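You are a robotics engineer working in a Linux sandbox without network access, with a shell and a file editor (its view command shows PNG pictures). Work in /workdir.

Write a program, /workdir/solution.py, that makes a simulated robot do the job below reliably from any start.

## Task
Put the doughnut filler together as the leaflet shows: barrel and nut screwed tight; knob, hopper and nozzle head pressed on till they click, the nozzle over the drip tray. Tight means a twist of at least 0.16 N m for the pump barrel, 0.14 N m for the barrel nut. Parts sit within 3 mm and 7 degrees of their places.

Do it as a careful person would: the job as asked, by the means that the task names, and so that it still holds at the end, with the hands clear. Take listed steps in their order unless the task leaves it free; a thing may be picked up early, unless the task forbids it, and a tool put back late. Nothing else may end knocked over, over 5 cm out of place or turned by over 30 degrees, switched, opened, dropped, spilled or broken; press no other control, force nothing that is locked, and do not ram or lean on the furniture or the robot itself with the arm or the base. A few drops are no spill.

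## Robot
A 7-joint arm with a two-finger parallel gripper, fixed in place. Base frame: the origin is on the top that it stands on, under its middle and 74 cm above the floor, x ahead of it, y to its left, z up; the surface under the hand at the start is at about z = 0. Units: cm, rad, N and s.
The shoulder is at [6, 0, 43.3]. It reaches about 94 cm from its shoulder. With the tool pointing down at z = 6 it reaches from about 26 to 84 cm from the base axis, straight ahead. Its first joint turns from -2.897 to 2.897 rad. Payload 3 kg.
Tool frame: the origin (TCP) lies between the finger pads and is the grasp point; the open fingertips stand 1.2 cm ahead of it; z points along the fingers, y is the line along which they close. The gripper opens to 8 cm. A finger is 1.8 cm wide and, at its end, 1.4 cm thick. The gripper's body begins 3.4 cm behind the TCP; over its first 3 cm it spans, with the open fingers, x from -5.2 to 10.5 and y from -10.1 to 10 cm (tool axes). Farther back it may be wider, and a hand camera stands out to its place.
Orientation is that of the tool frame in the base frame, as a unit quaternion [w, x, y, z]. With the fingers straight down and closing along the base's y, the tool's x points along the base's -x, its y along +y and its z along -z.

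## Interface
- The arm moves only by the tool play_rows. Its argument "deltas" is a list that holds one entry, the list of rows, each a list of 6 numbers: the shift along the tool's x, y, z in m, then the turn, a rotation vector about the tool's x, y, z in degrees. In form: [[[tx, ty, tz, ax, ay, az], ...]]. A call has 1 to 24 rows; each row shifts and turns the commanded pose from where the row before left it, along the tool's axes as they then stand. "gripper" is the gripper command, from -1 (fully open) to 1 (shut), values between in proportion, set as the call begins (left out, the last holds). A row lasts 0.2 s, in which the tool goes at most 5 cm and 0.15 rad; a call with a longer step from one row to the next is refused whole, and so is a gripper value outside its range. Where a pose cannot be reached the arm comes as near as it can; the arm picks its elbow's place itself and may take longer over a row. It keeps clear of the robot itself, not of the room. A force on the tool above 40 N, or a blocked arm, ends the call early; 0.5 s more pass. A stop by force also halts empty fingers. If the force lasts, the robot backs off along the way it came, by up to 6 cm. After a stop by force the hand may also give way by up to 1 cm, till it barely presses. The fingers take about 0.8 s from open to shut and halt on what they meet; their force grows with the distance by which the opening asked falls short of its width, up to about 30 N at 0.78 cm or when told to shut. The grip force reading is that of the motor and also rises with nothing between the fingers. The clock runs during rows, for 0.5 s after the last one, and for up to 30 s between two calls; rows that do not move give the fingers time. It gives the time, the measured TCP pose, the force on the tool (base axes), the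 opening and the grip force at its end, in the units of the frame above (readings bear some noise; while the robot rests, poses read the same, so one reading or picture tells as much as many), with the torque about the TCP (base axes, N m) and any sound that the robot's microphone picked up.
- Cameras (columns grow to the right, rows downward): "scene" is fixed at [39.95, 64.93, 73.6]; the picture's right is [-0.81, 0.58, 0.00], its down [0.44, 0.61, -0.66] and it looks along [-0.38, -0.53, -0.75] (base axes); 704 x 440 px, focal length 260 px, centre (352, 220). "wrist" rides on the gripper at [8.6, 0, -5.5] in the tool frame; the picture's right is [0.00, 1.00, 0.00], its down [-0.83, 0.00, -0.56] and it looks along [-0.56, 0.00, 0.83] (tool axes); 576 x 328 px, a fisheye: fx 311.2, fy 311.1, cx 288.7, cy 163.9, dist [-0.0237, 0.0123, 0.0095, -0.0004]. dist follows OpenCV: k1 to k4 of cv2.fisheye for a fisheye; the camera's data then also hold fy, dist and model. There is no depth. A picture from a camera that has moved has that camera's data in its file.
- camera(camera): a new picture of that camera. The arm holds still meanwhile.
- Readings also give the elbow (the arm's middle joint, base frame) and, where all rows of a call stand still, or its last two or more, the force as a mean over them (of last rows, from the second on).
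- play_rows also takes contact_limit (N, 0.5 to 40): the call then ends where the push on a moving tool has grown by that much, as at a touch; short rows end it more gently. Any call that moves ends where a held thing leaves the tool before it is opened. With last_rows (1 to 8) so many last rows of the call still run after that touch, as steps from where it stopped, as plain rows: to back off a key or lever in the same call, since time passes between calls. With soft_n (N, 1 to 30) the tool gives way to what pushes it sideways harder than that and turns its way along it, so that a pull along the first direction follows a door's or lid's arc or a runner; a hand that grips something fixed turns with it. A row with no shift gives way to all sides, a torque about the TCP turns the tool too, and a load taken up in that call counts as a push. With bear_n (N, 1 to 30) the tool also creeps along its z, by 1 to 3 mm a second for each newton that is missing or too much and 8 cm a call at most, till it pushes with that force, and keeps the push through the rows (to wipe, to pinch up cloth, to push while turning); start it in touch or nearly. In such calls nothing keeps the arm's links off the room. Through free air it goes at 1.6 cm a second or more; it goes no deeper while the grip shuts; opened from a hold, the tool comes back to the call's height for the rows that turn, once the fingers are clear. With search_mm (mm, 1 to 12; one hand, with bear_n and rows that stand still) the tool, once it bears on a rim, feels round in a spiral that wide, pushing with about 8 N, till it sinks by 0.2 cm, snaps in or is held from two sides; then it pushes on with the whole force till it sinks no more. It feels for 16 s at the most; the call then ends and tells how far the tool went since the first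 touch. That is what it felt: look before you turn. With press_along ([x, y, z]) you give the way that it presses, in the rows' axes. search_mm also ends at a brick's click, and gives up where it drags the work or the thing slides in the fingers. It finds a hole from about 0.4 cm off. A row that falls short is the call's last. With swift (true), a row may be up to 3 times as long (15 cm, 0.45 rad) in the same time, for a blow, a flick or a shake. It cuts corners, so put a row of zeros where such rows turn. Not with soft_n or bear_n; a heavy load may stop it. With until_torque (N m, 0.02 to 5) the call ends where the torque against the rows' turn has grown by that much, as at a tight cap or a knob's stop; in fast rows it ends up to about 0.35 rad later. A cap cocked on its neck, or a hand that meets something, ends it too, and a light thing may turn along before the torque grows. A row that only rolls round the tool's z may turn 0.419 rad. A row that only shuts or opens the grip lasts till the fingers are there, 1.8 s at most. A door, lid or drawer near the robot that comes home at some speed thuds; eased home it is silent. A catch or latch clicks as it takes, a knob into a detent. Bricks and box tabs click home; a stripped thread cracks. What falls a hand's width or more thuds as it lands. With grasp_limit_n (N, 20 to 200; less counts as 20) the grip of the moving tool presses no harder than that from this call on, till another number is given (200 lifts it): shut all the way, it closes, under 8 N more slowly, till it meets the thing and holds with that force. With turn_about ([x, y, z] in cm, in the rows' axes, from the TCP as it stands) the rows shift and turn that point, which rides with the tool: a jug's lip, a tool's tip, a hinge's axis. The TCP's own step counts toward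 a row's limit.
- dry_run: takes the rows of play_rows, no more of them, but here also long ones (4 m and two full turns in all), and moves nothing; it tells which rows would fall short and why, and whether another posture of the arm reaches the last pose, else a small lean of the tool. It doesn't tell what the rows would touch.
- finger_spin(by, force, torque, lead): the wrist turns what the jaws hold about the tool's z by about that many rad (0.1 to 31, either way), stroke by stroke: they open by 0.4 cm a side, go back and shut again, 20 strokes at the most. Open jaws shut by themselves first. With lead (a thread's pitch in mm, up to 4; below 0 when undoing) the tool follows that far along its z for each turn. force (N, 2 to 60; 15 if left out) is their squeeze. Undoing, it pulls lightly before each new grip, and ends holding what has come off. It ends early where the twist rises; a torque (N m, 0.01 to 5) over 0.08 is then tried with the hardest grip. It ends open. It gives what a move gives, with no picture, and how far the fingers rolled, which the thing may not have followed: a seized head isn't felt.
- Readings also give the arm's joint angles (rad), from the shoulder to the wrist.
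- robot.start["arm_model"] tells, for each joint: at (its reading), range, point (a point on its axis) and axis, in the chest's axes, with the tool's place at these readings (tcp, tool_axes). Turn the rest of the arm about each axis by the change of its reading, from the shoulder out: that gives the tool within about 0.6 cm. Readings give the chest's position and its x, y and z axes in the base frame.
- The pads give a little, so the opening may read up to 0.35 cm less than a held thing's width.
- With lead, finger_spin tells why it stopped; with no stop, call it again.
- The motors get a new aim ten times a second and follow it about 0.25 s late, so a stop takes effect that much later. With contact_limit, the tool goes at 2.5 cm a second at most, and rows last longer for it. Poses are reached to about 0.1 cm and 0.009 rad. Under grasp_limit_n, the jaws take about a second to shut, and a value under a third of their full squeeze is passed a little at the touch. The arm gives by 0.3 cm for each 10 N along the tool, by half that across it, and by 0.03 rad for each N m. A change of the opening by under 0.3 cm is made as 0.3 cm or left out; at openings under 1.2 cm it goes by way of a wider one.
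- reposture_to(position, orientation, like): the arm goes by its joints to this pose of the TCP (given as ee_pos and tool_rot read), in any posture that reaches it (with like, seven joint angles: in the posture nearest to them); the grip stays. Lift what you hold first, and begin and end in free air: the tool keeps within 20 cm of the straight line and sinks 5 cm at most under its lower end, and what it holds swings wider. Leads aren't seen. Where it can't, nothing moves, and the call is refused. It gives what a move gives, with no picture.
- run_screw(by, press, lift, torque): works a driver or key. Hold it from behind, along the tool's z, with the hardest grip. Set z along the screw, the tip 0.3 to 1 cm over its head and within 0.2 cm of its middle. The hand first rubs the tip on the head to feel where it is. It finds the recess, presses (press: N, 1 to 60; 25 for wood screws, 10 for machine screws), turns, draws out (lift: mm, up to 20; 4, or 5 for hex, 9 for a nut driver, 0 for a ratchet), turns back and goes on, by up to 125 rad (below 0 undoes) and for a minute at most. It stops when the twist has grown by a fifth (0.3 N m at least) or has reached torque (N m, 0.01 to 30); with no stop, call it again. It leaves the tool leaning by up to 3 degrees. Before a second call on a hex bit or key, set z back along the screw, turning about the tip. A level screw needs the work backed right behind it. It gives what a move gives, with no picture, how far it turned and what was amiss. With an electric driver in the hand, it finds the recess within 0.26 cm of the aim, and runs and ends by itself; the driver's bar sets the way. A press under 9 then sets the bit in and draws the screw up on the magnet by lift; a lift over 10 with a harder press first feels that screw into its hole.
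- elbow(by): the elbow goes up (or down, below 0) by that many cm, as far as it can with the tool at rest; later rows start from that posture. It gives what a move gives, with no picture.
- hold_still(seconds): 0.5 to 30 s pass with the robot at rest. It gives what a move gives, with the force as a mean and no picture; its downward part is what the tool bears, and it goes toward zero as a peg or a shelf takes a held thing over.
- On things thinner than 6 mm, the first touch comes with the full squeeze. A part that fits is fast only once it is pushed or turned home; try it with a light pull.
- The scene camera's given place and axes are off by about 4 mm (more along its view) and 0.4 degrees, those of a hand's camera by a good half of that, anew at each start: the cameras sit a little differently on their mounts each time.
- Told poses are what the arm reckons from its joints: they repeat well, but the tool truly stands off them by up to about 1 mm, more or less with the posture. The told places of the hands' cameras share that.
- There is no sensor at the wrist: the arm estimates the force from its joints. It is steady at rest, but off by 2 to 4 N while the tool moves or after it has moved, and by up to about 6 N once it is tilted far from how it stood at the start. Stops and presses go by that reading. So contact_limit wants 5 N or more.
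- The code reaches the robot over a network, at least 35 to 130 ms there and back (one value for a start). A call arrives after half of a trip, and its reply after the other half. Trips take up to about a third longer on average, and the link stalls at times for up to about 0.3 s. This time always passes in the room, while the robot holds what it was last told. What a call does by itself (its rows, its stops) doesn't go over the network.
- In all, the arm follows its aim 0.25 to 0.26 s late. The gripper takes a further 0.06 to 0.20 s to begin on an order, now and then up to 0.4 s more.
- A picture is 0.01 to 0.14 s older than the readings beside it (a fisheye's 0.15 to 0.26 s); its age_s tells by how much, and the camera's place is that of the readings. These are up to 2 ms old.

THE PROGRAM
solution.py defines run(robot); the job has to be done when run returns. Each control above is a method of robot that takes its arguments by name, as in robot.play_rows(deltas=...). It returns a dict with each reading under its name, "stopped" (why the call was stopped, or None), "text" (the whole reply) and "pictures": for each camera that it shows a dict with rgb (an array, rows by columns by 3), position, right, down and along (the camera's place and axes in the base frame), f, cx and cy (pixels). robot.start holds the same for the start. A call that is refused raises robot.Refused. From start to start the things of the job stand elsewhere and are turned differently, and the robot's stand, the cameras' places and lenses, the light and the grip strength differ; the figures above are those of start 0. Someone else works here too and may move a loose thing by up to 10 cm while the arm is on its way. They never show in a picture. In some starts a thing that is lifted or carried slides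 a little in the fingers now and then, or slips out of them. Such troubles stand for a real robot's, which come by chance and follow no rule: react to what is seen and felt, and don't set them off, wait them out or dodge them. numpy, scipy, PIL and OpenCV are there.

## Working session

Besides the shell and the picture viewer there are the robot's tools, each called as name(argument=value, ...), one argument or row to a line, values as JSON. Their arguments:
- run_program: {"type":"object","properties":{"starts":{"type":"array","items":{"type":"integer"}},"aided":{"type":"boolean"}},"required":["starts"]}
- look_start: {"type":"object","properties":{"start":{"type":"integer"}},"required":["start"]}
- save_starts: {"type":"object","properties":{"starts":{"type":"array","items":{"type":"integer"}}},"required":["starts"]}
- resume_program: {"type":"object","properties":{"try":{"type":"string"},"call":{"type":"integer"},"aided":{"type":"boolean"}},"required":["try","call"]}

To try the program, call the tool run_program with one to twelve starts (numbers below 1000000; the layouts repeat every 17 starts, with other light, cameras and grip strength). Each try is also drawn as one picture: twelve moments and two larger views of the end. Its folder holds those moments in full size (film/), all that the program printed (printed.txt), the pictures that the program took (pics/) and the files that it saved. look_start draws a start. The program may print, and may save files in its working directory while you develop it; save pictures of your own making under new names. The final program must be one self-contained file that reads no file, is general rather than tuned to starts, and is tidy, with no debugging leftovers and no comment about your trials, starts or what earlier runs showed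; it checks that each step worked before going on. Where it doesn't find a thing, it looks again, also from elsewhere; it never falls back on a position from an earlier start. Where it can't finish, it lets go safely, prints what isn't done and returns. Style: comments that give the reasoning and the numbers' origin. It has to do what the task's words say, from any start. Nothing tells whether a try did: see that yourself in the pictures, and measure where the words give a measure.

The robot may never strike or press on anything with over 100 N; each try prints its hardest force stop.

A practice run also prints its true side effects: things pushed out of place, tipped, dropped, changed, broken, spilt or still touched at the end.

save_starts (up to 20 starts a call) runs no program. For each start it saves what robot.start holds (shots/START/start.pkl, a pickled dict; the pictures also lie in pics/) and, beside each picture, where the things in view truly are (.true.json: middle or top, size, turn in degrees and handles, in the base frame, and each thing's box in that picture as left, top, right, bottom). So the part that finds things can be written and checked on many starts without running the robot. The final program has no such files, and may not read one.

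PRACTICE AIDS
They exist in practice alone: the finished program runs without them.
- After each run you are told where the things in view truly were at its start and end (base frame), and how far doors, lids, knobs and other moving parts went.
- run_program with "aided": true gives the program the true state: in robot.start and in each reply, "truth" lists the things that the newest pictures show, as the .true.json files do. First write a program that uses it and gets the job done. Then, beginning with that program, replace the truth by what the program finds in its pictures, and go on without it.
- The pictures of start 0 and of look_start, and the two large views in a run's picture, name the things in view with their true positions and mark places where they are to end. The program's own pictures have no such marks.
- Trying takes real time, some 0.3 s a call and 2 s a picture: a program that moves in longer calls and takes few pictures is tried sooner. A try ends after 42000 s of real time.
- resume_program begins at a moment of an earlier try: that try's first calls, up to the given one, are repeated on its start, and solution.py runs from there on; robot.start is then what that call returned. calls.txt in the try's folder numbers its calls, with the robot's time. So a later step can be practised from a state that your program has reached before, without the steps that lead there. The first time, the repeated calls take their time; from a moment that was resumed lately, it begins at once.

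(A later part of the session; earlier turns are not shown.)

```bash
cd /workdir && ls && ls dev dev/src && wc -l dev/src/* && cat dev/src/a_head.py dev/src/b_kin.py
```

```text
a.png
b.png
dev
lay.py
pics
runs
shots
solution.py
start0
dev:
cam0.py
lib.py
mini.py
mont.py
src
tfind.py

dev/src:
a_head.py
b_kin.py
c_view.py
d_shapes.py
e_fit.py
f_find.py
   99 dev/src/a_head.py
   79 dev/src/b_kin.py
  133 dev/src/c_view.py
  202 dev/src/d_shapes.py
   80 dev/src/e_fit.py
  145 dev/src/f_find.py
  738 total
"""Assembles the doughnut filler in the order of its leaflet."""
from collections import namedtuple

import cv2
import numpy as np
from scipy.spatial import cKDTree
from scipy.spatial.transform import Rotation

EX, EY, EZ = np.eye(3)


class Trouble(Exception):
    """A step did not work; the text says what was seen or felt."""


# ---------------------------------------------------------------- geometry

def unit(v):
    v = np.asarray(v, float)
    return v / (np.linalg.norm(v, axis=-1, keepdims=True) + 1e-12)


def turn(vector):
    return Rotation.from_rotvec(vector).as_matrix()


def turn_vector(matrix):
    return Rotation.from_matrix(matrix).as_rotvec()


def angle_between(a, b):
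    return float(np.arctan2(np.linalg.norm(np.cross(a, b)), np.dot(a, b)))


def swing(a, b):
    """The shortest rotation that takes direction a to direction b."""
    return turn(unit(np.cross(a, b)) * angle_between(a, b))


def wrap(angle):
    return (angle + np.pi) % (2 * np.pi) - np.pi


def heading(angle):
    return np.stack([np.cos(angle), np.sin(angle), np.zeros_like(angle)], -1)


def bearing(v):
    return np.arctan2(v[..., 1], v[..., 0])


class Pose:
    """A rigid placement: position p (cm) and axes R (columns)."""

    def __init__(self, p=(0, 0, 0), R=np.eye(3)):
        self.p, self.R = np.array(p, float), np.array(R, float)

    def __matmul__(self, other):
        return Pose(self.p + self.R @ other.p, self.R @ other.R)

    @property
    def inverse(self):
        return Pose(-self.p @ self.R, self.R.T)

    @property
    def axis(self):
        return self.R[:, 2]

    @property
    def tilt(self):
        return angle_between(self.axis, EZ)

    def place(self, points):
        return np.asarray(points, float) @ self.R.T + self.p

    def local(self, points):
        return (points - self.p) @ self.R

    def shifted(self, shift):
        return Pose(self.p + shift, self.R)

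    def turned(self, rotation, about):
        return Pose(about + rotation @ (self.p - about), rotation @ self.R)

    def toward(self, other, share):
        return Pose(self.p + share * (other.p - self.p),
                    self.R @ turn(share * turn_vector(self.R.T @ other.R)))

    def gap(self, other):
        """Distance and angle to another pose."""
        return (np.linalg.norm(other.p - self.p),
                np.linalg.norm(turn_vector(self.R.T @ other.R)))


def hand_axes(yaw, pitch=0.0):
    """Fingers down, camera looking along yaw; pitch > 0 lowers the camera's side."""
    return turn(EZ * yaw) @ np.diag([-1.0, 1, -1]) @ turn(-EY * pitch)


# -------------------------------------------------------------- kinematics

class Kinematics:
    """The arm of robot.start["arm_model"], for many postures at once."""

    def __init__(self, start):
        model = start["arm_model"]
        chest = Pose(start["chest position"], np.array(start["chest axes"]).T)
        self.zero = np.array(model["at"])
        self.low, self.high = np.array(model["range"]).T
        self.points = chest.place(model["point"])
        self.axes = unit(np.array(model["axis"]) @ chest.R.T)
        self.tool = chest @ Pose(model["tcp"], turn(turn_vector(np.array(model["tool_axes"]).T)))
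        self.shoulder = self.points[0]
        self.skew = [np.cross(np.eye(3), axis) for axis in self.axes]

    def forward(self, q):
        """Tool positions and axes, joint points and joint axes for postures q (n x 7)."""
        change = np.atleast_2d(q) - self.zero
        sin, versine = np.sin(change)[..., None, None], 1 - np.cos(change)[..., None, None]
        R = np.tile(np.eye(3), (len(change), 1, 1))
        p, before, points, axes = np.zeros((len(change), 3)), np.zeros(3), [], []
        for j, K in enumerate(self.skew):
            p, before = p + R @ (self.points[j] - before), self.points[j]
            points.append(p)
            axes.append(R @ self.axes[j])
            R = R @ (np.eye(3) + sin[:, j] * K + versine[:, j] * (K @ K))
        return (p + R @ (self.tool.p - before), R @ self.tool.R,
                np.stack(points, 1), np.stack(axes, 1))

    def solve(self, poses, seeds, steps=30):
        """Damped least squares from the seeds; gives postures and which of them fit."""
        goal_p, goal_R = np.array([g.p for g in poses]), np.array([g.R for g in poses])
        q = np.array(np.broadcast_to(seeds, (len(poses), 7)), float)
        # The upper arm's roll is dear, so the elbow stays up; a radian counts as 30 cm.
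        freedom, lever = np.array([1, 1, 0.4, 1, 1.5, 1.5, 2]), 30.0
        for step in range(steps + 1):
            p, R, points, axes = self.forward(q)
            miss = np.hstack([goal_p - p, lever * turn_vector(goal_R @ R.transpose(0, 2, 1))])
            size = np.linalg.norm(miss, axis=1)
            if step == steps or size.max() < 0.01:
                break
            J = np.concatenate([np.cross(axes, p[:, None] - points), lever * axes], 2) * freedom[:, None]
            damping = (0.5 + 2 * size)[:, None, None] * np.eye(6)
            move = freedom * (J @ np.linalg.solve(J.transpose(0, 2, 1) @ J + damping, miss[..., None]))[..., 0]
            move /= np.maximum(1, np.abs(move).max(1, keepdims=True) / 0.5)
            q = np.clip(q + move, self.low + 0.02, self.high - 0.02)
        return q, size < 0.1

    def postures(self, poses):
        """The easiest posture for each pose, and its strain (inf: out of reach)."""
        p, R = np.array([g.p for g in poses]), np.array([g.R for g in poses])
        best, strain = np.zeros((len(poses), 7)), np.full(len(poses), np.inf)
        wrist = p - 20.7 * R[:, :, 2] - self.shoulder    # the wrist is 20.7 cm behind the TCP
        near = np.linalg.norm(wrist, axis=1) < 81
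        for forearm_roll in (0.0, 1.3, -1.3):
            todo = np.flatnonzero(near & (strain > 1.5))
            if not len(todo):
                break
            seed = np.tile([0, 0.4, 0, 2.0, forearm_roll, 0.7, 0], (len(todo), 1))
            seed[:, 0] = bearing(wrist[todo])
            twist = self.forward(seed)[1].transpose(0, 2, 1) @ R[todo]
            roll = np.arctan2(twist[:, 1, 0] - twist[:, 0, 1], twist[:, 0, 0] + twist[:, 1, 1])
            middle = (self.low[6] + self.high[6]) / 2
            seed[:, 6] = middle + wrap(roll - middle)
            q, fits = self.solve([poses[i] for i in todo], seed)
            cost = np.where(fits, self.strain(q), np.inf)
            better = cost < strain[todo]
            best[todo[better]], strain[todo[better]] = q[better], cost[better]
        return best, strain

    def strain(self, q):
        """About 0 for an easy posture; 1 and more near a joint's end or with the arm twisted."""
        room = np.minimum(q - self.low, self.high - q)
        room[:, 3] = np.minimum(room[:, 3], (q[:, 3] - 0.47) / 2)   # the arm is straight at 0.47
        return (3 * (np.clip(1 - room / 0.3, 0, 2) ** 2).sum(1)
                + 0.8 * q[:, 2] ** 2 + 0.25 * q[:, 4] ** 2)
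```

```bash
cd /workdir && cat dev/src/c_view.py dev/src/d_shapes.py
```

```text
# ---------------------------------------------------------------- pictures

def finger_boxes(width):
    """Both fingers at this opening, as (low, high) corners in the tool frame.

    The tip's size is the data sheet's; the crank behind it was measured in the scene camera.
    """
    one = np.array([[[-0.9, 0.0, -0.7], [0.9, 1.4, 1.2]],
                    [[-1.0, 0.8, -1.5], [1.0, 2.0, -0.7]],
                    [[-1.05, 0.8, -3.7], [1.05, 2.65, -1.5]]]) + EY * width / 2
    return np.concatenate([one, np.sort(one * [1, -1, 1], axis=1)])


# Palm, flange with its handle and plug, the box on the palm's back, camera stalk, camera.
HAND_BOXES = np.array([[[-2.0, -10.2, -10.5], [2.0, 10.2, -3.6]],
                       [[-2.6, -10.2, -15.5], [2.6, 9.5, -10.5]],
                       [[-5.2, -1.9, -7.4], [-2.0, 1.9, -3.7]],
                       [[2.0, -0.6, -10.0], [7.2, 0.6, -6.5]],
                       [[7.0, -1.4, -8.2], [11.2, 1.4, -4.6]]])
CORNERS = np.indices((2, 2, 2)).reshape(3, -1).T


def box_corners(boxes):
    return boxes[:, None, 0] + CORNERS * (boxes[:, 1] - boxes[:, 0])[:, None]


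def sample(image, uv):
    """Bilinear values of a picture at pixel places of any shape; 0 outside."""
    count = uv.size // 2
    grid = np.zeros((count // 256 + 1, 256, 2), np.float32)     # remap wants a 2-D grid
    grid.reshape(-1, 2)[:count] = uv.reshape(-1, 2)
    values = cv2.remap(image, grid, None, cv2.INTER_LINEAR)
    return values.reshape(-1, *image.shape[2:])[:count].reshape(uv.shape[:-1] + image.shape[2:])


def blur(image, sigma):
    return cv2.GaussianBlur(np.asarray(image, np.float32), (0, 0), sigma)


def ramp(value, zero, one):
    return np.clip((value - zero) / (one - zero), 0, 1)


def colour_classes(rgb):
    """How far each pixel is wood, pale, dark, black, blue or red (0 to 1).

    The table's wood is the reference, which cancels exposure and colour cast. Against it, in
    log units, white, steel and black are 0.35 to 0.43 bluer, the mats 0.5 bluer and 0.7 darker,
    the seal rings 1.4 bluer and the dose ring 0.7 redder.
    """
    red, green, blue = np.log(blur(rgb, 0.8) + 4).transpose(2, 0, 1)
    tone = np.stack([green, red - green, blue - red])
    brown = (green > 3.8) & (tone[1] > 0.03) & (tone[1] < 0.5) & (green - blue > 0.07)
    wood = np.median(tone[:, brown][:, ::7], 1) if brown.mean() > 0.01 else np.array([5.0, 0.16, -0.34])
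    light, redder, bluer = tone - wood.astype(np.float32)[:, None, None]
    grey = ramp(bluer, 0.1, 0.22) * ramp(bluer, 0.95, 0.7)
    dark = grey * ramp(light, -0.22, -0.42)
    mat = np.median(light[dark > 0.9][::7]) if (dark > 0.9).mean() > 0.05 else -0.65
    unlike_mat = ramp(mat - blur(light, 1.5), 0.05, 0.3) + ramp(blur(bluer, 1.5), 0.47, 0.39)
    return {"wood": ramp(np.abs(bluer), 0.2, 0.1) * ramp(np.abs(redder), 0.15, 0.08) * ramp(light, -1.0, -0.7),
            "pale": grey - dark, "dark": dark, "black": dark * np.minimum(1, 0.2 + unlike_mat),
            "blue": ramp(bluer, 0.75, 1.05), "red": ramp(redder, 0.2, 0.4)}


class View:
    """One picture with its camera; tool and width are given for the hand's camera."""

    def __init__(self, picture, tool=None, width=8.0):
        self.rgb = np.asarray(picture["rgb"])
        axes = np.array([picture["right"], picture["down"], picture["along"]]).T
        self.camera = Pose(picture["position"], turn(turn_vector(axes)))
        self.focal = np.array([picture["f"], picture.get("fy", picture["f"])])
        self.centre = np.array([picture["cx"], picture["cy"]])
        self.fisheye = picture.get("dist")
        self.tool = tool
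        self.open = np.zeros(self.rgb.shape[:2], np.float32)     # 1 where the room is seen
        self.open[2:-2, 2:-2] = 1
        if tool is not None:
            for corners in box_corners(finger_boxes(width) + [[-0.12] * 3, [0.12] * 3]):
                outline = cv2.convexHull(self.project(tool.place(corners)).round().astype(np.int32))
                cv2.fillConvexPoly(self.open, outline, 0)
        # Edges are sought in brightness and in hue; wood grain has hardly any in hue.
        mix = np.array([[1 / 3, 1 / 3, 1 / 3], [0.7, 0, -0.7], [0.35, -0.7, 0.35]], np.float32)
        channels = blur(self.rgb, 0.6) @ mix.T
        gx, gy = (cv2.Sobel(channels, -1, *order, scale=1 / 8) for order in ((1, 0), (0, 1)))
        self.tensor = np.dstack([(gx * gx).sum(2), (gx * gy).sum(2), (gy * gy).sum(2)]) * self.open[..., None]
        self.level = blur(channels[..., 0], 4) + 25
        self.colours = colour_classes(self.rgb)

    def pixels(self, local):
        """Pixel places of points given in the camera's frame."""
        if self.fisheye is None:
            return local[..., :2] / np.maximum(local[..., 2:], 1e-3) * self.focal + self.centre
        off_axis = np.hypot(local[..., 0], local[..., 1]) + 1e-9
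        theta = np.minimum(np.arctan2(off_axis, local[..., 2]), 1.5)
        bent = theta * np.polyval([*self.fisheye[::-1], 1], theta ** 2)
        return local[..., :2] * (bent / off_axis)[..., None] * self.focal + self.centre

    def project(self, points):
        return self.pixels(self.camera.local(points))

    def sees(self, points):
        return sample(self.open, self.project(points)) > 0.99

    def scale(self, point):
        """Pixels per cm at this point."""
        return self.focal[0] / np.linalg.norm(point - self.camera.p)

    def edge_energy(self, uv, normals, offsets):
        """Squared contrast per pixel of edges that cross the normals, at offsets along them."""
        t = sample(self.tensor, uv[:, None] + normals[:, None] * offsets[:, None])
        nx, ny = normals[:, :1], normals[:, 1:]
        across = (t[..., 0] - t[..., 2]) * (nx * nx - ny * ny) + 4 * t[..., 1] * nx * ny
        across = np.maximum(across, 0) ** 2 / (t[..., 0] + t[..., 2] + 1e-6)
        return across / np.maximum(sample(self.level, uv), 25)[:, None] ** 2

    def region(self, polygons, convex=True):
        """The pixels that these 3-D polygons cover."""
        mask = np.zeros(self.open.shape, np.uint8)
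        for polygon in polygons:
            uv = np.clip(self.project(polygon), -5000, 5000).round().astype(np.int32)
            cv2.fillPoly(mask, [cv2.convexHull(uv) if convex else uv], 1)
        return mask

    def silhouette(self, shape, pose):
        return self.region([pose.place(face) for face in shape.faces], convex=shape.reach < 10)


def grown(mask, pixels):
    size = 2 * int(round(pixels)) + 1
    return cv2.dilate(mask.astype(np.uint8), cv2.getStructuringElement(cv2.MORPH_ELLIPSE, (size, size)))


# ------------------------------------------------------------------ shapes

def spaced(low, high, step):
    """Middles of equal cells, about step wide, between low and high."""
    count = max(1, int(round((high - low) / step)))
    return low + (np.arange(count) + 0.5) * (high - low) / count


def divided(polygon, count=12):
    """A closed polygon with each side cut into count pieces."""
    return np.linspace(polygon, np.roll(polygon, -1, 0), count, endpoint=False, axis=1).reshape(-1, 3)


class Lathe:
    """A stack of hollow cones: rows of (z0, z1, r0, r1, bore, material)."""

    def __init__(self, rows, pose=Pose(), bevel=0.03):
        self.rows, self.pose, self.rims = rows, pose, []
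        none = (0, 0, 0, 0, np.inf, None)
        for below, above in zip([none] + rows, rows + [none]):
            z = above[0] if above[5] else below[1]
            # A broken edge shows at the middle of its bevel.
            if below[3] != above[2]:
                self.rims.append((z + bevel * np.sign(above[2] - below[3]), max(below[3], above[2]) - bevel))
                self.rims.append((z, min(below[3], above[2])))
            elif below[4] == above[4] or below[5] != above[5]:
                self.rims.append((z, above[2]))
            if below[4] != above[4] and min(below[4], above[4]) > 0 and (below[5], above[5]) != ("clear",) * 2:
                self.rims.append((z + bevel * np.sign(below[4] - above[4]), min(below[4], above[4]) + bevel))

    def edges(self, eye, step):
        """Points and tangents of the rims and of the side lines as seen from eye."""
        points, tangents = [], []
        for z0, z1, r0, r1, _, _ in self.rows:
            slope = (r1 - r0) / (z1 - z0)
            grazing = (r0 + slope * (eye[2] - z0)) / (np.hypot(*eye[:2]) + 1e-9)
            if abs(grazing) < 1:
                z = spaced(0, z1 - z0, step / max(0.2, np.hypot(*unit(eye - EZ * z0)[:2])))[:, None]
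                for out in heading(bearing(eye) + np.arccos(grazing) * np.array([-1, 1])):
                    points.append(out * (r0 + slope * z) + EZ * (z0 + z))
                    tangents.append(np.tile(unit(out * slope + EZ), (len(z), 1)))
        for z, r in self.rims:
            if r > 0:
                around = spaced(0, 2 * np.pi, step / r)
                points.append(heading(around) * r + EZ * z)
                tangents.append(heading(around + np.pi / 2))
        return np.vstack(points), np.vstack(tangents)

    def faces(self):
        """Point sets whose convex outlines add up to the silhouette."""
        circle = heading(spaced(0, 2 * np.pi, 0.25))
        return [np.vstack([circle * r0 + EZ * z0, circle * r1 + EZ * z1]) for z0, z1, r0, r1, _, _ in self.rows]

    def blocks(self, points):
        """Which points lie inside opaque matter."""
        r, z = np.hypot(points[..., 0], points[..., 1]), points[..., 2]
        inside = np.zeros(r.shape, bool)
        for z0, z1, r0, r1, bore, material in self.rows:
            if material not in ("clear", "wire"):
                outer = r0 + (z - z0) * (r1 - r0) / (z1 - z0)
                inside |= (z > z0) & (z < z1) & (r < outer - 0.02) & (r > bore + 0.02)
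        return inside

    def surface(self, step):
        """Points on the outside, with their materials."""
        patches = []
        for i, (z0, z1, r0, r1, bore, material) in enumerate(self.rows):
            below = self.rows[i - 1][3] if i else bore
            above = self.rows[i + 1][2] if i + 1 < len(self.rows) else bore
            side = np.linspace(0, 1, 2 + int(np.hypot(z1 - z0, r1 - r0) / step))
            rings = [(z0 + t * (z1 - z0), r0 + t * (r1 - r0)) for t in side]
            rings += [(z, r) for z, inner, outer in ((z0, below, r0), (z1, above, r1))
                      if outer > inner + 0.25 for r in spaced(inner, outer, step)]
            patches += [(heading(spaced(0, 2 * np.pi, step / r)) * r + EZ * z, material)
                        for z, r in rings]
        return patches


class Block:
    """A box between two corners."""

    def __init__(self, low, high, material, pose=Pose()):
        self.ends, self.material, self.pose = np.array([low, high], float), material, pose

    def edges(self, eye, step):
        points, tangents = [], []
        for k, along in enumerate(np.eye(3)):
            run = spaced(0, self.ends[1, k] - self.ends[0, k], 3 * step)[:, None] * along
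            for corner in box_corners(self.ends[None])[0][CORNERS[:, k] == 0]:
                points.append(corner + run)
                tangents.append(np.tile(along, (len(run), 1)))
        return np.vstack(points), np.vstack(tangents)

    def faces(self):
        """The six faces' borders, finely divided since the fisheye bends them."""
        corners = box_corners(self.ends[None])[0]
        return [divided(corners[CORNERS[:, k] == side][[0, 1, 3, 2]]) for k in range(3) for side in (0, 1)]

    def blocks(self, points):
        return ((points > self.ends[0]) & (points < self.ends[1])).all(-1)

    def surface(self, step):
        lines = [np.linspace(a, b, 2 + int((b - a) / step)) for a, b in self.ends.T]
        points = np.stack(np.meshgrid(*lines), -1).reshape(-1, 3)
        return [(points[~self.blocks(points)], self.material)]


class Shape:
    """A thing's form. Parts have their origin under their axis, z up as assembled."""

    def __init__(self, name, colour, *pieces, step=0.5, lies=(), symmetric=False):
        """lies: the turns (degrees) from upright in which it also rests; symmetric: ends alike."""
        self.name, self.colour, self.pieces, self.symmetric = name, colour, pieces, symmetric
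        self.round = len(pieces) == 1
        self.rests = [turn(np.radians(vector)) for vector in [(0, 0, 0), *lies]]
        self.faces = [piece.pose.place(face) for piece in pieces for face in piece.faces()]
        patches = [(piece.pose.place(points), material)
                   for piece in pieces for points, material in piece.surface(step)]
        self.cloud = np.vstack([points for points, _ in patches])
        self.materials = np.concatenate([[material] * len(points) for points, material in patches])
        self.height = self.cloud[:, 2].max()
        self.middle = EZ * self.height / 2
        self.reach = np.linalg.norm(self.cloud - self.middle, axis=1).max()

    def resting(self, R, spot):
        """The pose, turned by R, that has the middle over spot and the lowest point at its height."""
        return Pose(spot - (R @ self.middle) * [1, 1, 0] - EZ * (self.cloud @ R[2]).min(), R)

    def in_sight(self, points, eye):
        """Which of these points of the shape its own matter leaves visible from eye."""
        way = np.geomspace(0.18, 2 * self.reach, 22)[:, None]
        rays = points[:, None] + unit(eye - points)[:, None] * way
        return ~np.any([piece.blocks(piece.pose.local(rays)).any(1) for piece in self.pieces], 0)

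    def edges(self, eye, step):
        points, tangents = [], []
        for piece in self.pieces:
            p, t = piece.edges(piece.pose.local(eye), step)
            points.append(piece.pose.place(p))
            tangents.append(t @ piece.pose.R.T)
        points, tangents = np.vstack(points), np.vstack(tangents)
        seen = self.in_sight(points, eye)
        return points[seen], tangents[seen]


# All sizes (cm) were measured in close pictures of the hand's camera.
VALVE = Shape("valve", "pale",
              Lathe([(0, 1.8, 0.8, 0.8, 0, "white"), (1.8, 3.6, 0.55, 0.55, 0, "white")]),
              step=0.3, lies=[(0, 91, 0), (0, 180, 0)])
SEAL = Shape("seal ring", "blue", Lathe([(0, 0.9, 2.3, 2.3, 1.6, "blue")]), step=0.4, symmetric=True)
BARREL = Shape("pump barrel", "pale",
               Lathe([(0, 1.5, 2.0, 2.0, 1.42, "steel"), (1.5, 7.3, 1.8, 1.8, 1.5, "milky"),
                      (7.3, 8.5, 1.85, 1.85, 1.5, "steel")]),
               lies=[(0, 91, 0), (0, 180, 0)])
SPRING = Shape("spring", "pale", Lathe([(0, 5.1, 1.18, 1.18, 0, "wire")], bevel=0.08),
               step=0.4, lies=[(0, 90, 0)], symmetric=True)
PISTON = Shape("piston", "pale",
               Lathe([(0, 1.6, 1.4, 1.4, 0, "white"), (1.6, 8.0, 0.5, 0.5, 0, "steel"),
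                      (8.0, 9.0, 0.35, 0.35, 0, "steel")]),
               step=0.4, lies=[(0, 98, 0)])
NUT = Shape("barrel nut", "black",
            Lathe([(0, 1.0, 2.48, 2.48, 1.9, "black"), (1.0, 1.6, 2.48, 2.48, 0.65, "black")]),
            lies=[(0, 90, 0), (0, 180, 0)])
DOSE = Shape("dose ring", "red", Lathe([(0, 1.2, 1.3, 1.3, 0.65, "red")]),
             step=0.3, lies=[(0, 90, 0)], symmetric=True)
KNOB = Shape("pump knob", "black",
             Lathe([(0, 1.2, 1.1, 1.1, 0.4, "black"), (1.2, 2.3, 1.9, 1.9, 0, "black"),
                    (2.3, 2.9, 1.9, 0.7, 0, "black")]),
             step=0.4, lies=[(0, 64, 0), (0, 180, 0)])
HOPPER = Shape("hopper", "pale",
               Lathe([(0, 1.4, 2.1, 2.1, 1.55, "steel"), (1.4, 2.4, 2.1, 2.1, 0.95, "steel"),
                      (2.4, 7.8, 2.1, 5.05, 1.9, "clear"), (7.8, 11.0, 5.05, 5.05, 4.8, "clear")]),
               lies=[(0, 70, 0), (0, 180, 0)])
NOZZLE = Shape("nozzle head", "pale",
               Lathe([(0, 2.6, 2.1, 2.1, 1.55, "steel"), (2.6, 4.1, 2.1, 2.1, 0, "steel"),
                      (4.1, 4.6, 2.1, 1.6, 0, "steel")]),
               Lathe([(2.0, 7.85, 0.36, 0.26, 0, "steel")], Pose([0, 0, 3.6], turn(EX * np.pi / 2))),
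               lies=[(30, 0, 0), (0, 90, 0), (0, -90, 0), (0, 180, 0)])
LID = Shape("hopper lid", "pale",
            Lathe([(0, 0.7, 4.6, 4.6, 0, "white"), (0.7, 1.1, 5.2, 5.2, 0, "white"),
                   (1.1, 3.3, 1.1, 1.1, 0, "white")]))

DECK = 5.4      # the top of the base's block
INLET, PUMP, OUTLET = (np.array([x, 3.0, DECK]) for x in (-8.5, 2.0, 10.0))
BASE = Shape("filler base", "pale",
             Block([-13.5, -8, 0], [13.5, 8, 0.6], "steel"),
             Block([-12, -0.25, 0.6], [12, 6.25, DECK], "steel"),
             Block([6.9, -7.3, 0.6], [13.1, -1.1, 1.4], "black"),
             Lathe([(0, 2.0, 1.5, 1.5, 0.95, "steel")], Pose(INLET)),
             Lathe([(0, 1.2, 1.3, 1.3, 0.5, "steel")], Pose(PUMP)),
             Lathe([(0, 2.0, 1.5, 1.5, 0.95, "steel")], Pose(OUTLET)), step=0.8)
LEAFLET = Shape("leaflet", "pale",
                Block([-21, 0, 0], [21, 0.3, 30.2], "white", Pose([0, -9.65, 0.2], turn(-EX * 0.52))),
                Block([-21, -9.4, 0], [21, 9.65, 0.2], "white"), step=1.2)
# The robot's own stand in the base frame: pedestal, plate, and the camera pole on its corner.
STAND = Shape("stand", "black",
              Lathe([(0, 7.5, 12.5, 12.5, 0, "steel"), (7.5, 20, 10, 10, 0, "white")]),
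              Block([-21, -13.5, 7.3], [14.2, 21.5, 10], "black"),
              Lathe([(10, 12, 4.5, 4.5, 0, "black"), (12, 75, 2.6, 2.6, 0, "black")], Pose([-17.5, 17, 0])),
              step=1.5)
```

```bash
cd /workdir && cat dev/src/e_fit.py dev/src/f_find.py
```

```text
# ------------------------------------------------- fitting shapes to edges

Outline = namedtuple("Outline", "points uv normals pull")
# spread: how far (cm, rad) the guess may plausibly be off along and about the axes.
Sighting = namedtuple("Sighting", "shape guess views spread axes", defaults=[np.eye(3)])


def outline(shape, pose, view):
    """The shape's visible edges in a view; pull is the pixels across the edge per cm of shift."""
    step = np.clip(3 / view.scale(pose.place(shape.middle)), shape.reach / 60, 0.5)
    points, tangents = shape.edges(pose.local(view.camera.p), step)
    points, tangents = pose.place(points), tangents @ pose.R.T
    uv = view.project(points)
    slope = (view.project(points[:, None] + 0.01 * np.eye(3)) - uv[:, None]) / 0.01
    normals = unit(np.einsum("nk,nkj->nj", tangents, slope))[:, ::-1] * [1, -1]
    keep = sample(view.open, uv[:, None] + normals[:, None] * [[-2], [2]]).min(1) > 0.99
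    return Outline(points[keep], uv[keep], normals[keep], np.einsum("nkj,nj->nk", slope, normals)[keep])


def fit_together(sightings, reach, mount_spread):
    """Moves shapes onto the edges in their views; gives their poses and the camera mount's error.

    Each model edge is drawn toward the picture's edges under a bell that narrows from reach
    (cm) to a pixel, so that near edges win over strong ones.
    """
    poses, mount = [s.guess for s in sightings], Pose()
    prior = np.diag(1 / np.square(np.concatenate([s.spread for s in sightings] + [mount_spread])))
    told = {view: view.camera for s in sightings for view in s.views}
    total = np.zeros(len(prior))
    for width in (reach, reach / 2, reach / 5, 0):
        lines = []
        for k, (s, pose) in enumerate(zip(sightings, poses)):
            middle, unknowns = pose.place(s.shape.middle), np.r_[6 * k:6 * k + 6, -6:0]
            for view in s.views:
                edge = outline(s.shape, pose, view)
                sigma = max(1.0, width * view.scale(middle) / 1.5)
                offsets = np.arange(-3 * sigma - 2, 3 * sigma + 2.1, 0.5 if sigma < 3 else 1.0)
                energy = view.edge_energy(edge.uv, edge.normals, offsets)
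                if sigma > 1.5:     # while the bell is wide, all clear edges count alike
                    energy = energy / (1 + energy / 0.06 ** 2)
                pull = edge.pull @ view.camera.R
                J = np.hstack([edge.pull @ s.axes, np.cross(edge.points - middle, edge.pull) @ s.axes,
                               -pull, -np.cross(view.camera.local(edge.points), pull)])
                lines.append((unknowns, J, offsets, energy * (offsets[1] - offsets[0]), sigma))
        move = np.zeros(len(prior))
        for _ in range(7):
            A, b = prior.copy(), -prior @ total
            for unknowns, J, offsets, energy, sigma in lines:
                share = energy * np.exp(-0.5 * ((offsets - (J @ move[unknowns])[:, None]) / sigma) ** 2)
                mass = share.sum(1) + 1e-12
                # Contrast under 4 % a pixel may be grain; neighbours err alike, so count a third.
                weighted = J.T * (mass / (mass + 0.04 ** 2) / (3 * sigma ** 2))
                A[np.ix_(unknowns, unknowns)] += weighted @ J
                b[unknowns] += weighted @ (share @ offsets / mass)
            move = np.linalg.solve(A, b)
        total += move
        poses = [pose.turned(turn(s.axes @ m[3:]), pose.place(s.shape.middle)).shifted(s.axes @ m[:3])
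                 for s, pose, m in zip(sightings, poses, move.reshape(-1, 6))]
        mount = mount @ Pose(move[-6:-3], turn(move[-3:]))
        for view, camera in told.items():
            view.camera = camera @ mount
    for view, camera in told.items():
        view.camera = camera
    return poses, mount


def fit(shape, guess, views, spread, reach=0.5, axes=np.eye(3)):
    return fit_together([Sighting(shape, guess, views, spread, axes)], reach, [1e-6] * 6)[0][0]


def edge_match(shape, pose, views):
    """The share of the shape's edges that the views show where they should be."""
    found = [np.zeros(1)]
    for view in views:
        edge = outline(shape, pose, view)
        energy = view.edge_energy(edge.uv, edge.normals, np.array([-0.7, 0, 0.7])).max(1)
        found.append(ramp(np.sqrt(energy), 0.015, 0.06))
    return np.concatenate(found).mean()


# ---------------------------------------------------------- finding things

Found = namedtuple("Found", "score pose")
SLICE = 1.5     # height of a layer of the search grid


def grid(low, high, cell):
    """Points of the table's plane between two corners."""
    x, y = np.meshgrid(np.arange(low[0], high[0], cell), np.arange(low[1], high[1], cell), indexing="ij")
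    return np.stack([x, y, 0.0 * x], -1)


class Table:
    """The rectangle round the wood that the views show at z = 0."""

    def __init__(self, views):
        points = grid([-55, -100], [115, 105], 1.0)     # all that the arm reaches, and a little more
        wood = np.any([sample(v.colours["wood"] * v.open, v.project(points)) > 0.6 for v in views], 0)
        wood = cv2.morphologyEx(wood.astype(np.uint8), cv2.MORPH_OPEN, np.ones((3, 3)))
        count, labels, stats, _ = cv2.connectedComponentsWithStats(grown(wood, 2))
        if count < 2:
            raise Trouble("no table is in sight")
        top = (labels == 1 + np.argmax(stats[1:, cv2.CC_STAT_AREA])) & (wood > 0)
        self.hull = cv2.convexHull(points[top][:, :2].astype(np.float32))
        middle, size, degrees = cv2.minAreaRect(self.hull)
        self.pose, self.half = Pose([*middle, 0], turn(EZ * np.radians(degrees))), np.array(size) / 2
        self.border = divided(self.pose.place(np.array([[1, 1, 0], [1, -1, 0], [-1, -1, 0], [-1, 1, 0]])
                                              * [*(self.half - 1.5), 0]), 30)

    def room(self, points):
        """How far inside the table's edge the points are."""
        return (self.half - np.abs(self.pose.local(points)[..., :2])).min(-1)


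class Search:
    """Looks for shapes in what the views show of the table beside the things already known."""

    def __init__(self, views, table, known):
        self.views, self.table = views, table
        self.unclaimed = {v: v.open * v.region([table.border], convex=False) for v in views}
        for shape, pose in known:
            self.claim(shape, pose)

    def claim(self, shape, pose):
        for view in self.views:
            margin = min(8, 1 + 0.3 * view.scale(pose.place(shape.middle)))
            self.unclaimed[view] = self.unclaimed[view] * (1 - grown(view.silhouette(shape, pose), margin))

    def colour_at(self, colour, points):
        """How much of this colour the views agree on at the points: high inside a thing."""
        total = np.zeros(points.shape[:-1] + (2,))
        for view, mask in self.unclaimed.items():
            total += sample(np.dstack([view.colours[colour] * mask, mask]), view.project(points))
        return total[..., 0] / (total[..., 1] + 0.2)

    def guesses(self, shape, rests, near, radius):
        """Resting poses in which the shape is filled with its colour, with little of it around."""
        cell = max(0.4, shape.reach / 11)
        pad = shape.reach + 5 * cell + 1
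        plane = grid(near - radius - pad, near + radius + pad, cell)
        inside = (self.table.room(plane) > 1) & (np.linalg.norm((plane - near)[..., :2], axis=-1) < radius)
        tinted = np.zeros(inside.shape, bool)
        coarse = inside & (np.indices(inside.shape) % 2 == 0).all(0)
        tinted[coarse] = self.colour_at(shape.colour, plane[coarse] + EZ * min(4, shape.height * 0.6)) > 0.25
        spots = np.argwhere(inside & (grown(tinted, 4) > 0))
        if not len(spots):
            return []
        layers = (np.arange(2 * shape.reach // SLICE + 1) + 0.6) * SLICE
        layers = layers[layers < max(np.ptp(shape.cloud @ R[2]) for R in rests) + SLICE]
        volume, needed = np.zeros(inside.shape + layers.shape, np.float32), grown(tinted, pad / cell + 4) > 0
        volume[needed] = self.colour_at(shape.colour, plane[needed][:, None] + EZ * layers[:, None])
        poses = []
        for rest in rests:
            core, halo = self.stencil(shape, rest, cell)
            yaws = [0.0] if shape.round and abs(rest[2, 2]) > 0.99 else spaced(0, 2 * np.pi, 2 * cell / shape.reach)
            scores = []
            for yaw in yaws:
                means = []
                for points in (core, halo):
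                    cells = np.floor(points @ turn(EZ * yaw).T / [cell, cell, SLICE] + [0.5, 0.5, 0]).astype(int)
                    steps = np.array(volume.strides) // volume.itemsize
                    means.append(volume.ravel()[(spots @ steps[:2])[:, None] + cells @ steps].mean(1))
                scores.append(means[0] - means[1])
            scores, places = np.array(scores), plane[tuple(spots.T)]
            floor = max(0.06, 0.4 * scores.max())
            for _ in range(5 if len(yaws) == 1 else 8):
                i, j = np.unravel_index(scores.argmax(), scores.shape)
                if scores[i, j] < floor:
                    break
                poses.append(shape.resting(turn(EZ * yaws[i]) @ rest, places[j] + 0.25 * EZ * (shape.reach < 10)))
                scores[np.ix_(np.abs(wrap(yaws - np.float64(yaws[i]))) < 0.7,
                              np.linalg.norm(places - places[j], axis=1) < 4 * cell)] = 0
        return poses

    @staticmethod
    def stencil(shape, rest, cell):
        """Points in a resting shape, and points beside it."""
        chance = np.random.default_rng(0)
        body = shape.resting(rest, np.zeros(3)).place(shape.cloud)
        coloured = (shape.materials != "black") | (shape.colour == "black")
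        halo = chance.choice(body, 1500) + heading(chance.uniform(0, 2 * np.pi, 1500)) * (0.4 + 2 * cell)
        halo = halo[cKDTree(body[:, :2]).query(halo[:, :2])[0] > 2 * cell]
        halo = np.vstack([halo[:60], body[~coloured][::12]])
        return chance.choice(body[coloured], 80) * [0.85, 0.85, 0.95], halo

    def showing(self, shape, pose, most=5):
        """The nearest views that show most of the shape."""
        points = pose.place(shape.cloud[::7])
        share = {v: sample(v.open if shape.reach > 10 else m, v.project(points)).mean() for v, m in self.unclaimed.items()}
        ranked = sorted(self.views, key=lambda v: -share[v] * v.scale(pose.p))
        return [v for v in ranked[:most] if share[v] > 0.35]

    def score(self, shape, pose):
        """0 to 1: the edges are where they should be, the colour is right and ends at the outline."""
        views, inner, outer = self.showing(shape, pose), [], []
        coloured = (shape.materials != "black") | (shape.colour == "black")
        for view in views:
            colour, mask = view.colours[shape.colour], view.silhouette(shape, pose)
            seen = shape.cloud[coloured & shape.in_sight(shape.cloud, pose.local(view.camera.p))]
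            uv = view.project(pose.place(seen))
            inner.append(sample(colour * self.unclaimed[view], uv).sum() / (sample(self.unclaimed[view], uv).sum() + 1))
            band = (grown(mask, 2 + 0.5 * view.scale(pose.p)) - grown(mask, 1)) * self.unclaimed[view]
            outer.append((colour * band).sum() / (band.sum() + 1))
        if not views:
            return 0.0
        self.last=(edge_match(shape, pose, views),np.mean(inner),np.mean(outer))
        return edge_match(shape, pose, views) * np.sqrt(max(0, np.mean(inner) * (1 - np.mean(outer))))

    def refine(self, shape, guess, reach=0.8):
        """Fits a guess; parts may lean on a mat's edge, the big things lie flat."""
        lean, lift = (0.08, 0.3) if shape.reach < 10 else (0.003, 0.1)
        views = self.showing(shape, guess)
        pose = fit(shape, guess, views, [reach, reach, lift, lean, lean, 0.3], reach) if views else guess
        return Found(self.score(shape, pose), pose)

    def find(self, shape, near=None, radius=80.0, rests=None):
        """Fitted candidates within radius of a point (or anywhere on the table), the best first."""
        near = self.table.pose.p if near is None else near
        guesses = self.guesses(shape, rests or shape.rests, near, radius)
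        found = [self.refine(shape, guess, max(0.8, shape.reach / 7)) for guess in guesses]
        found.sort(key=lambda f: -f.score)
        return sorted([max(f, self.refine(shape, f.pose, 0.5), key=lambda f: f.score) for f in found[:3]] + found[3:],
                      key=lambda f: -f.score)
```

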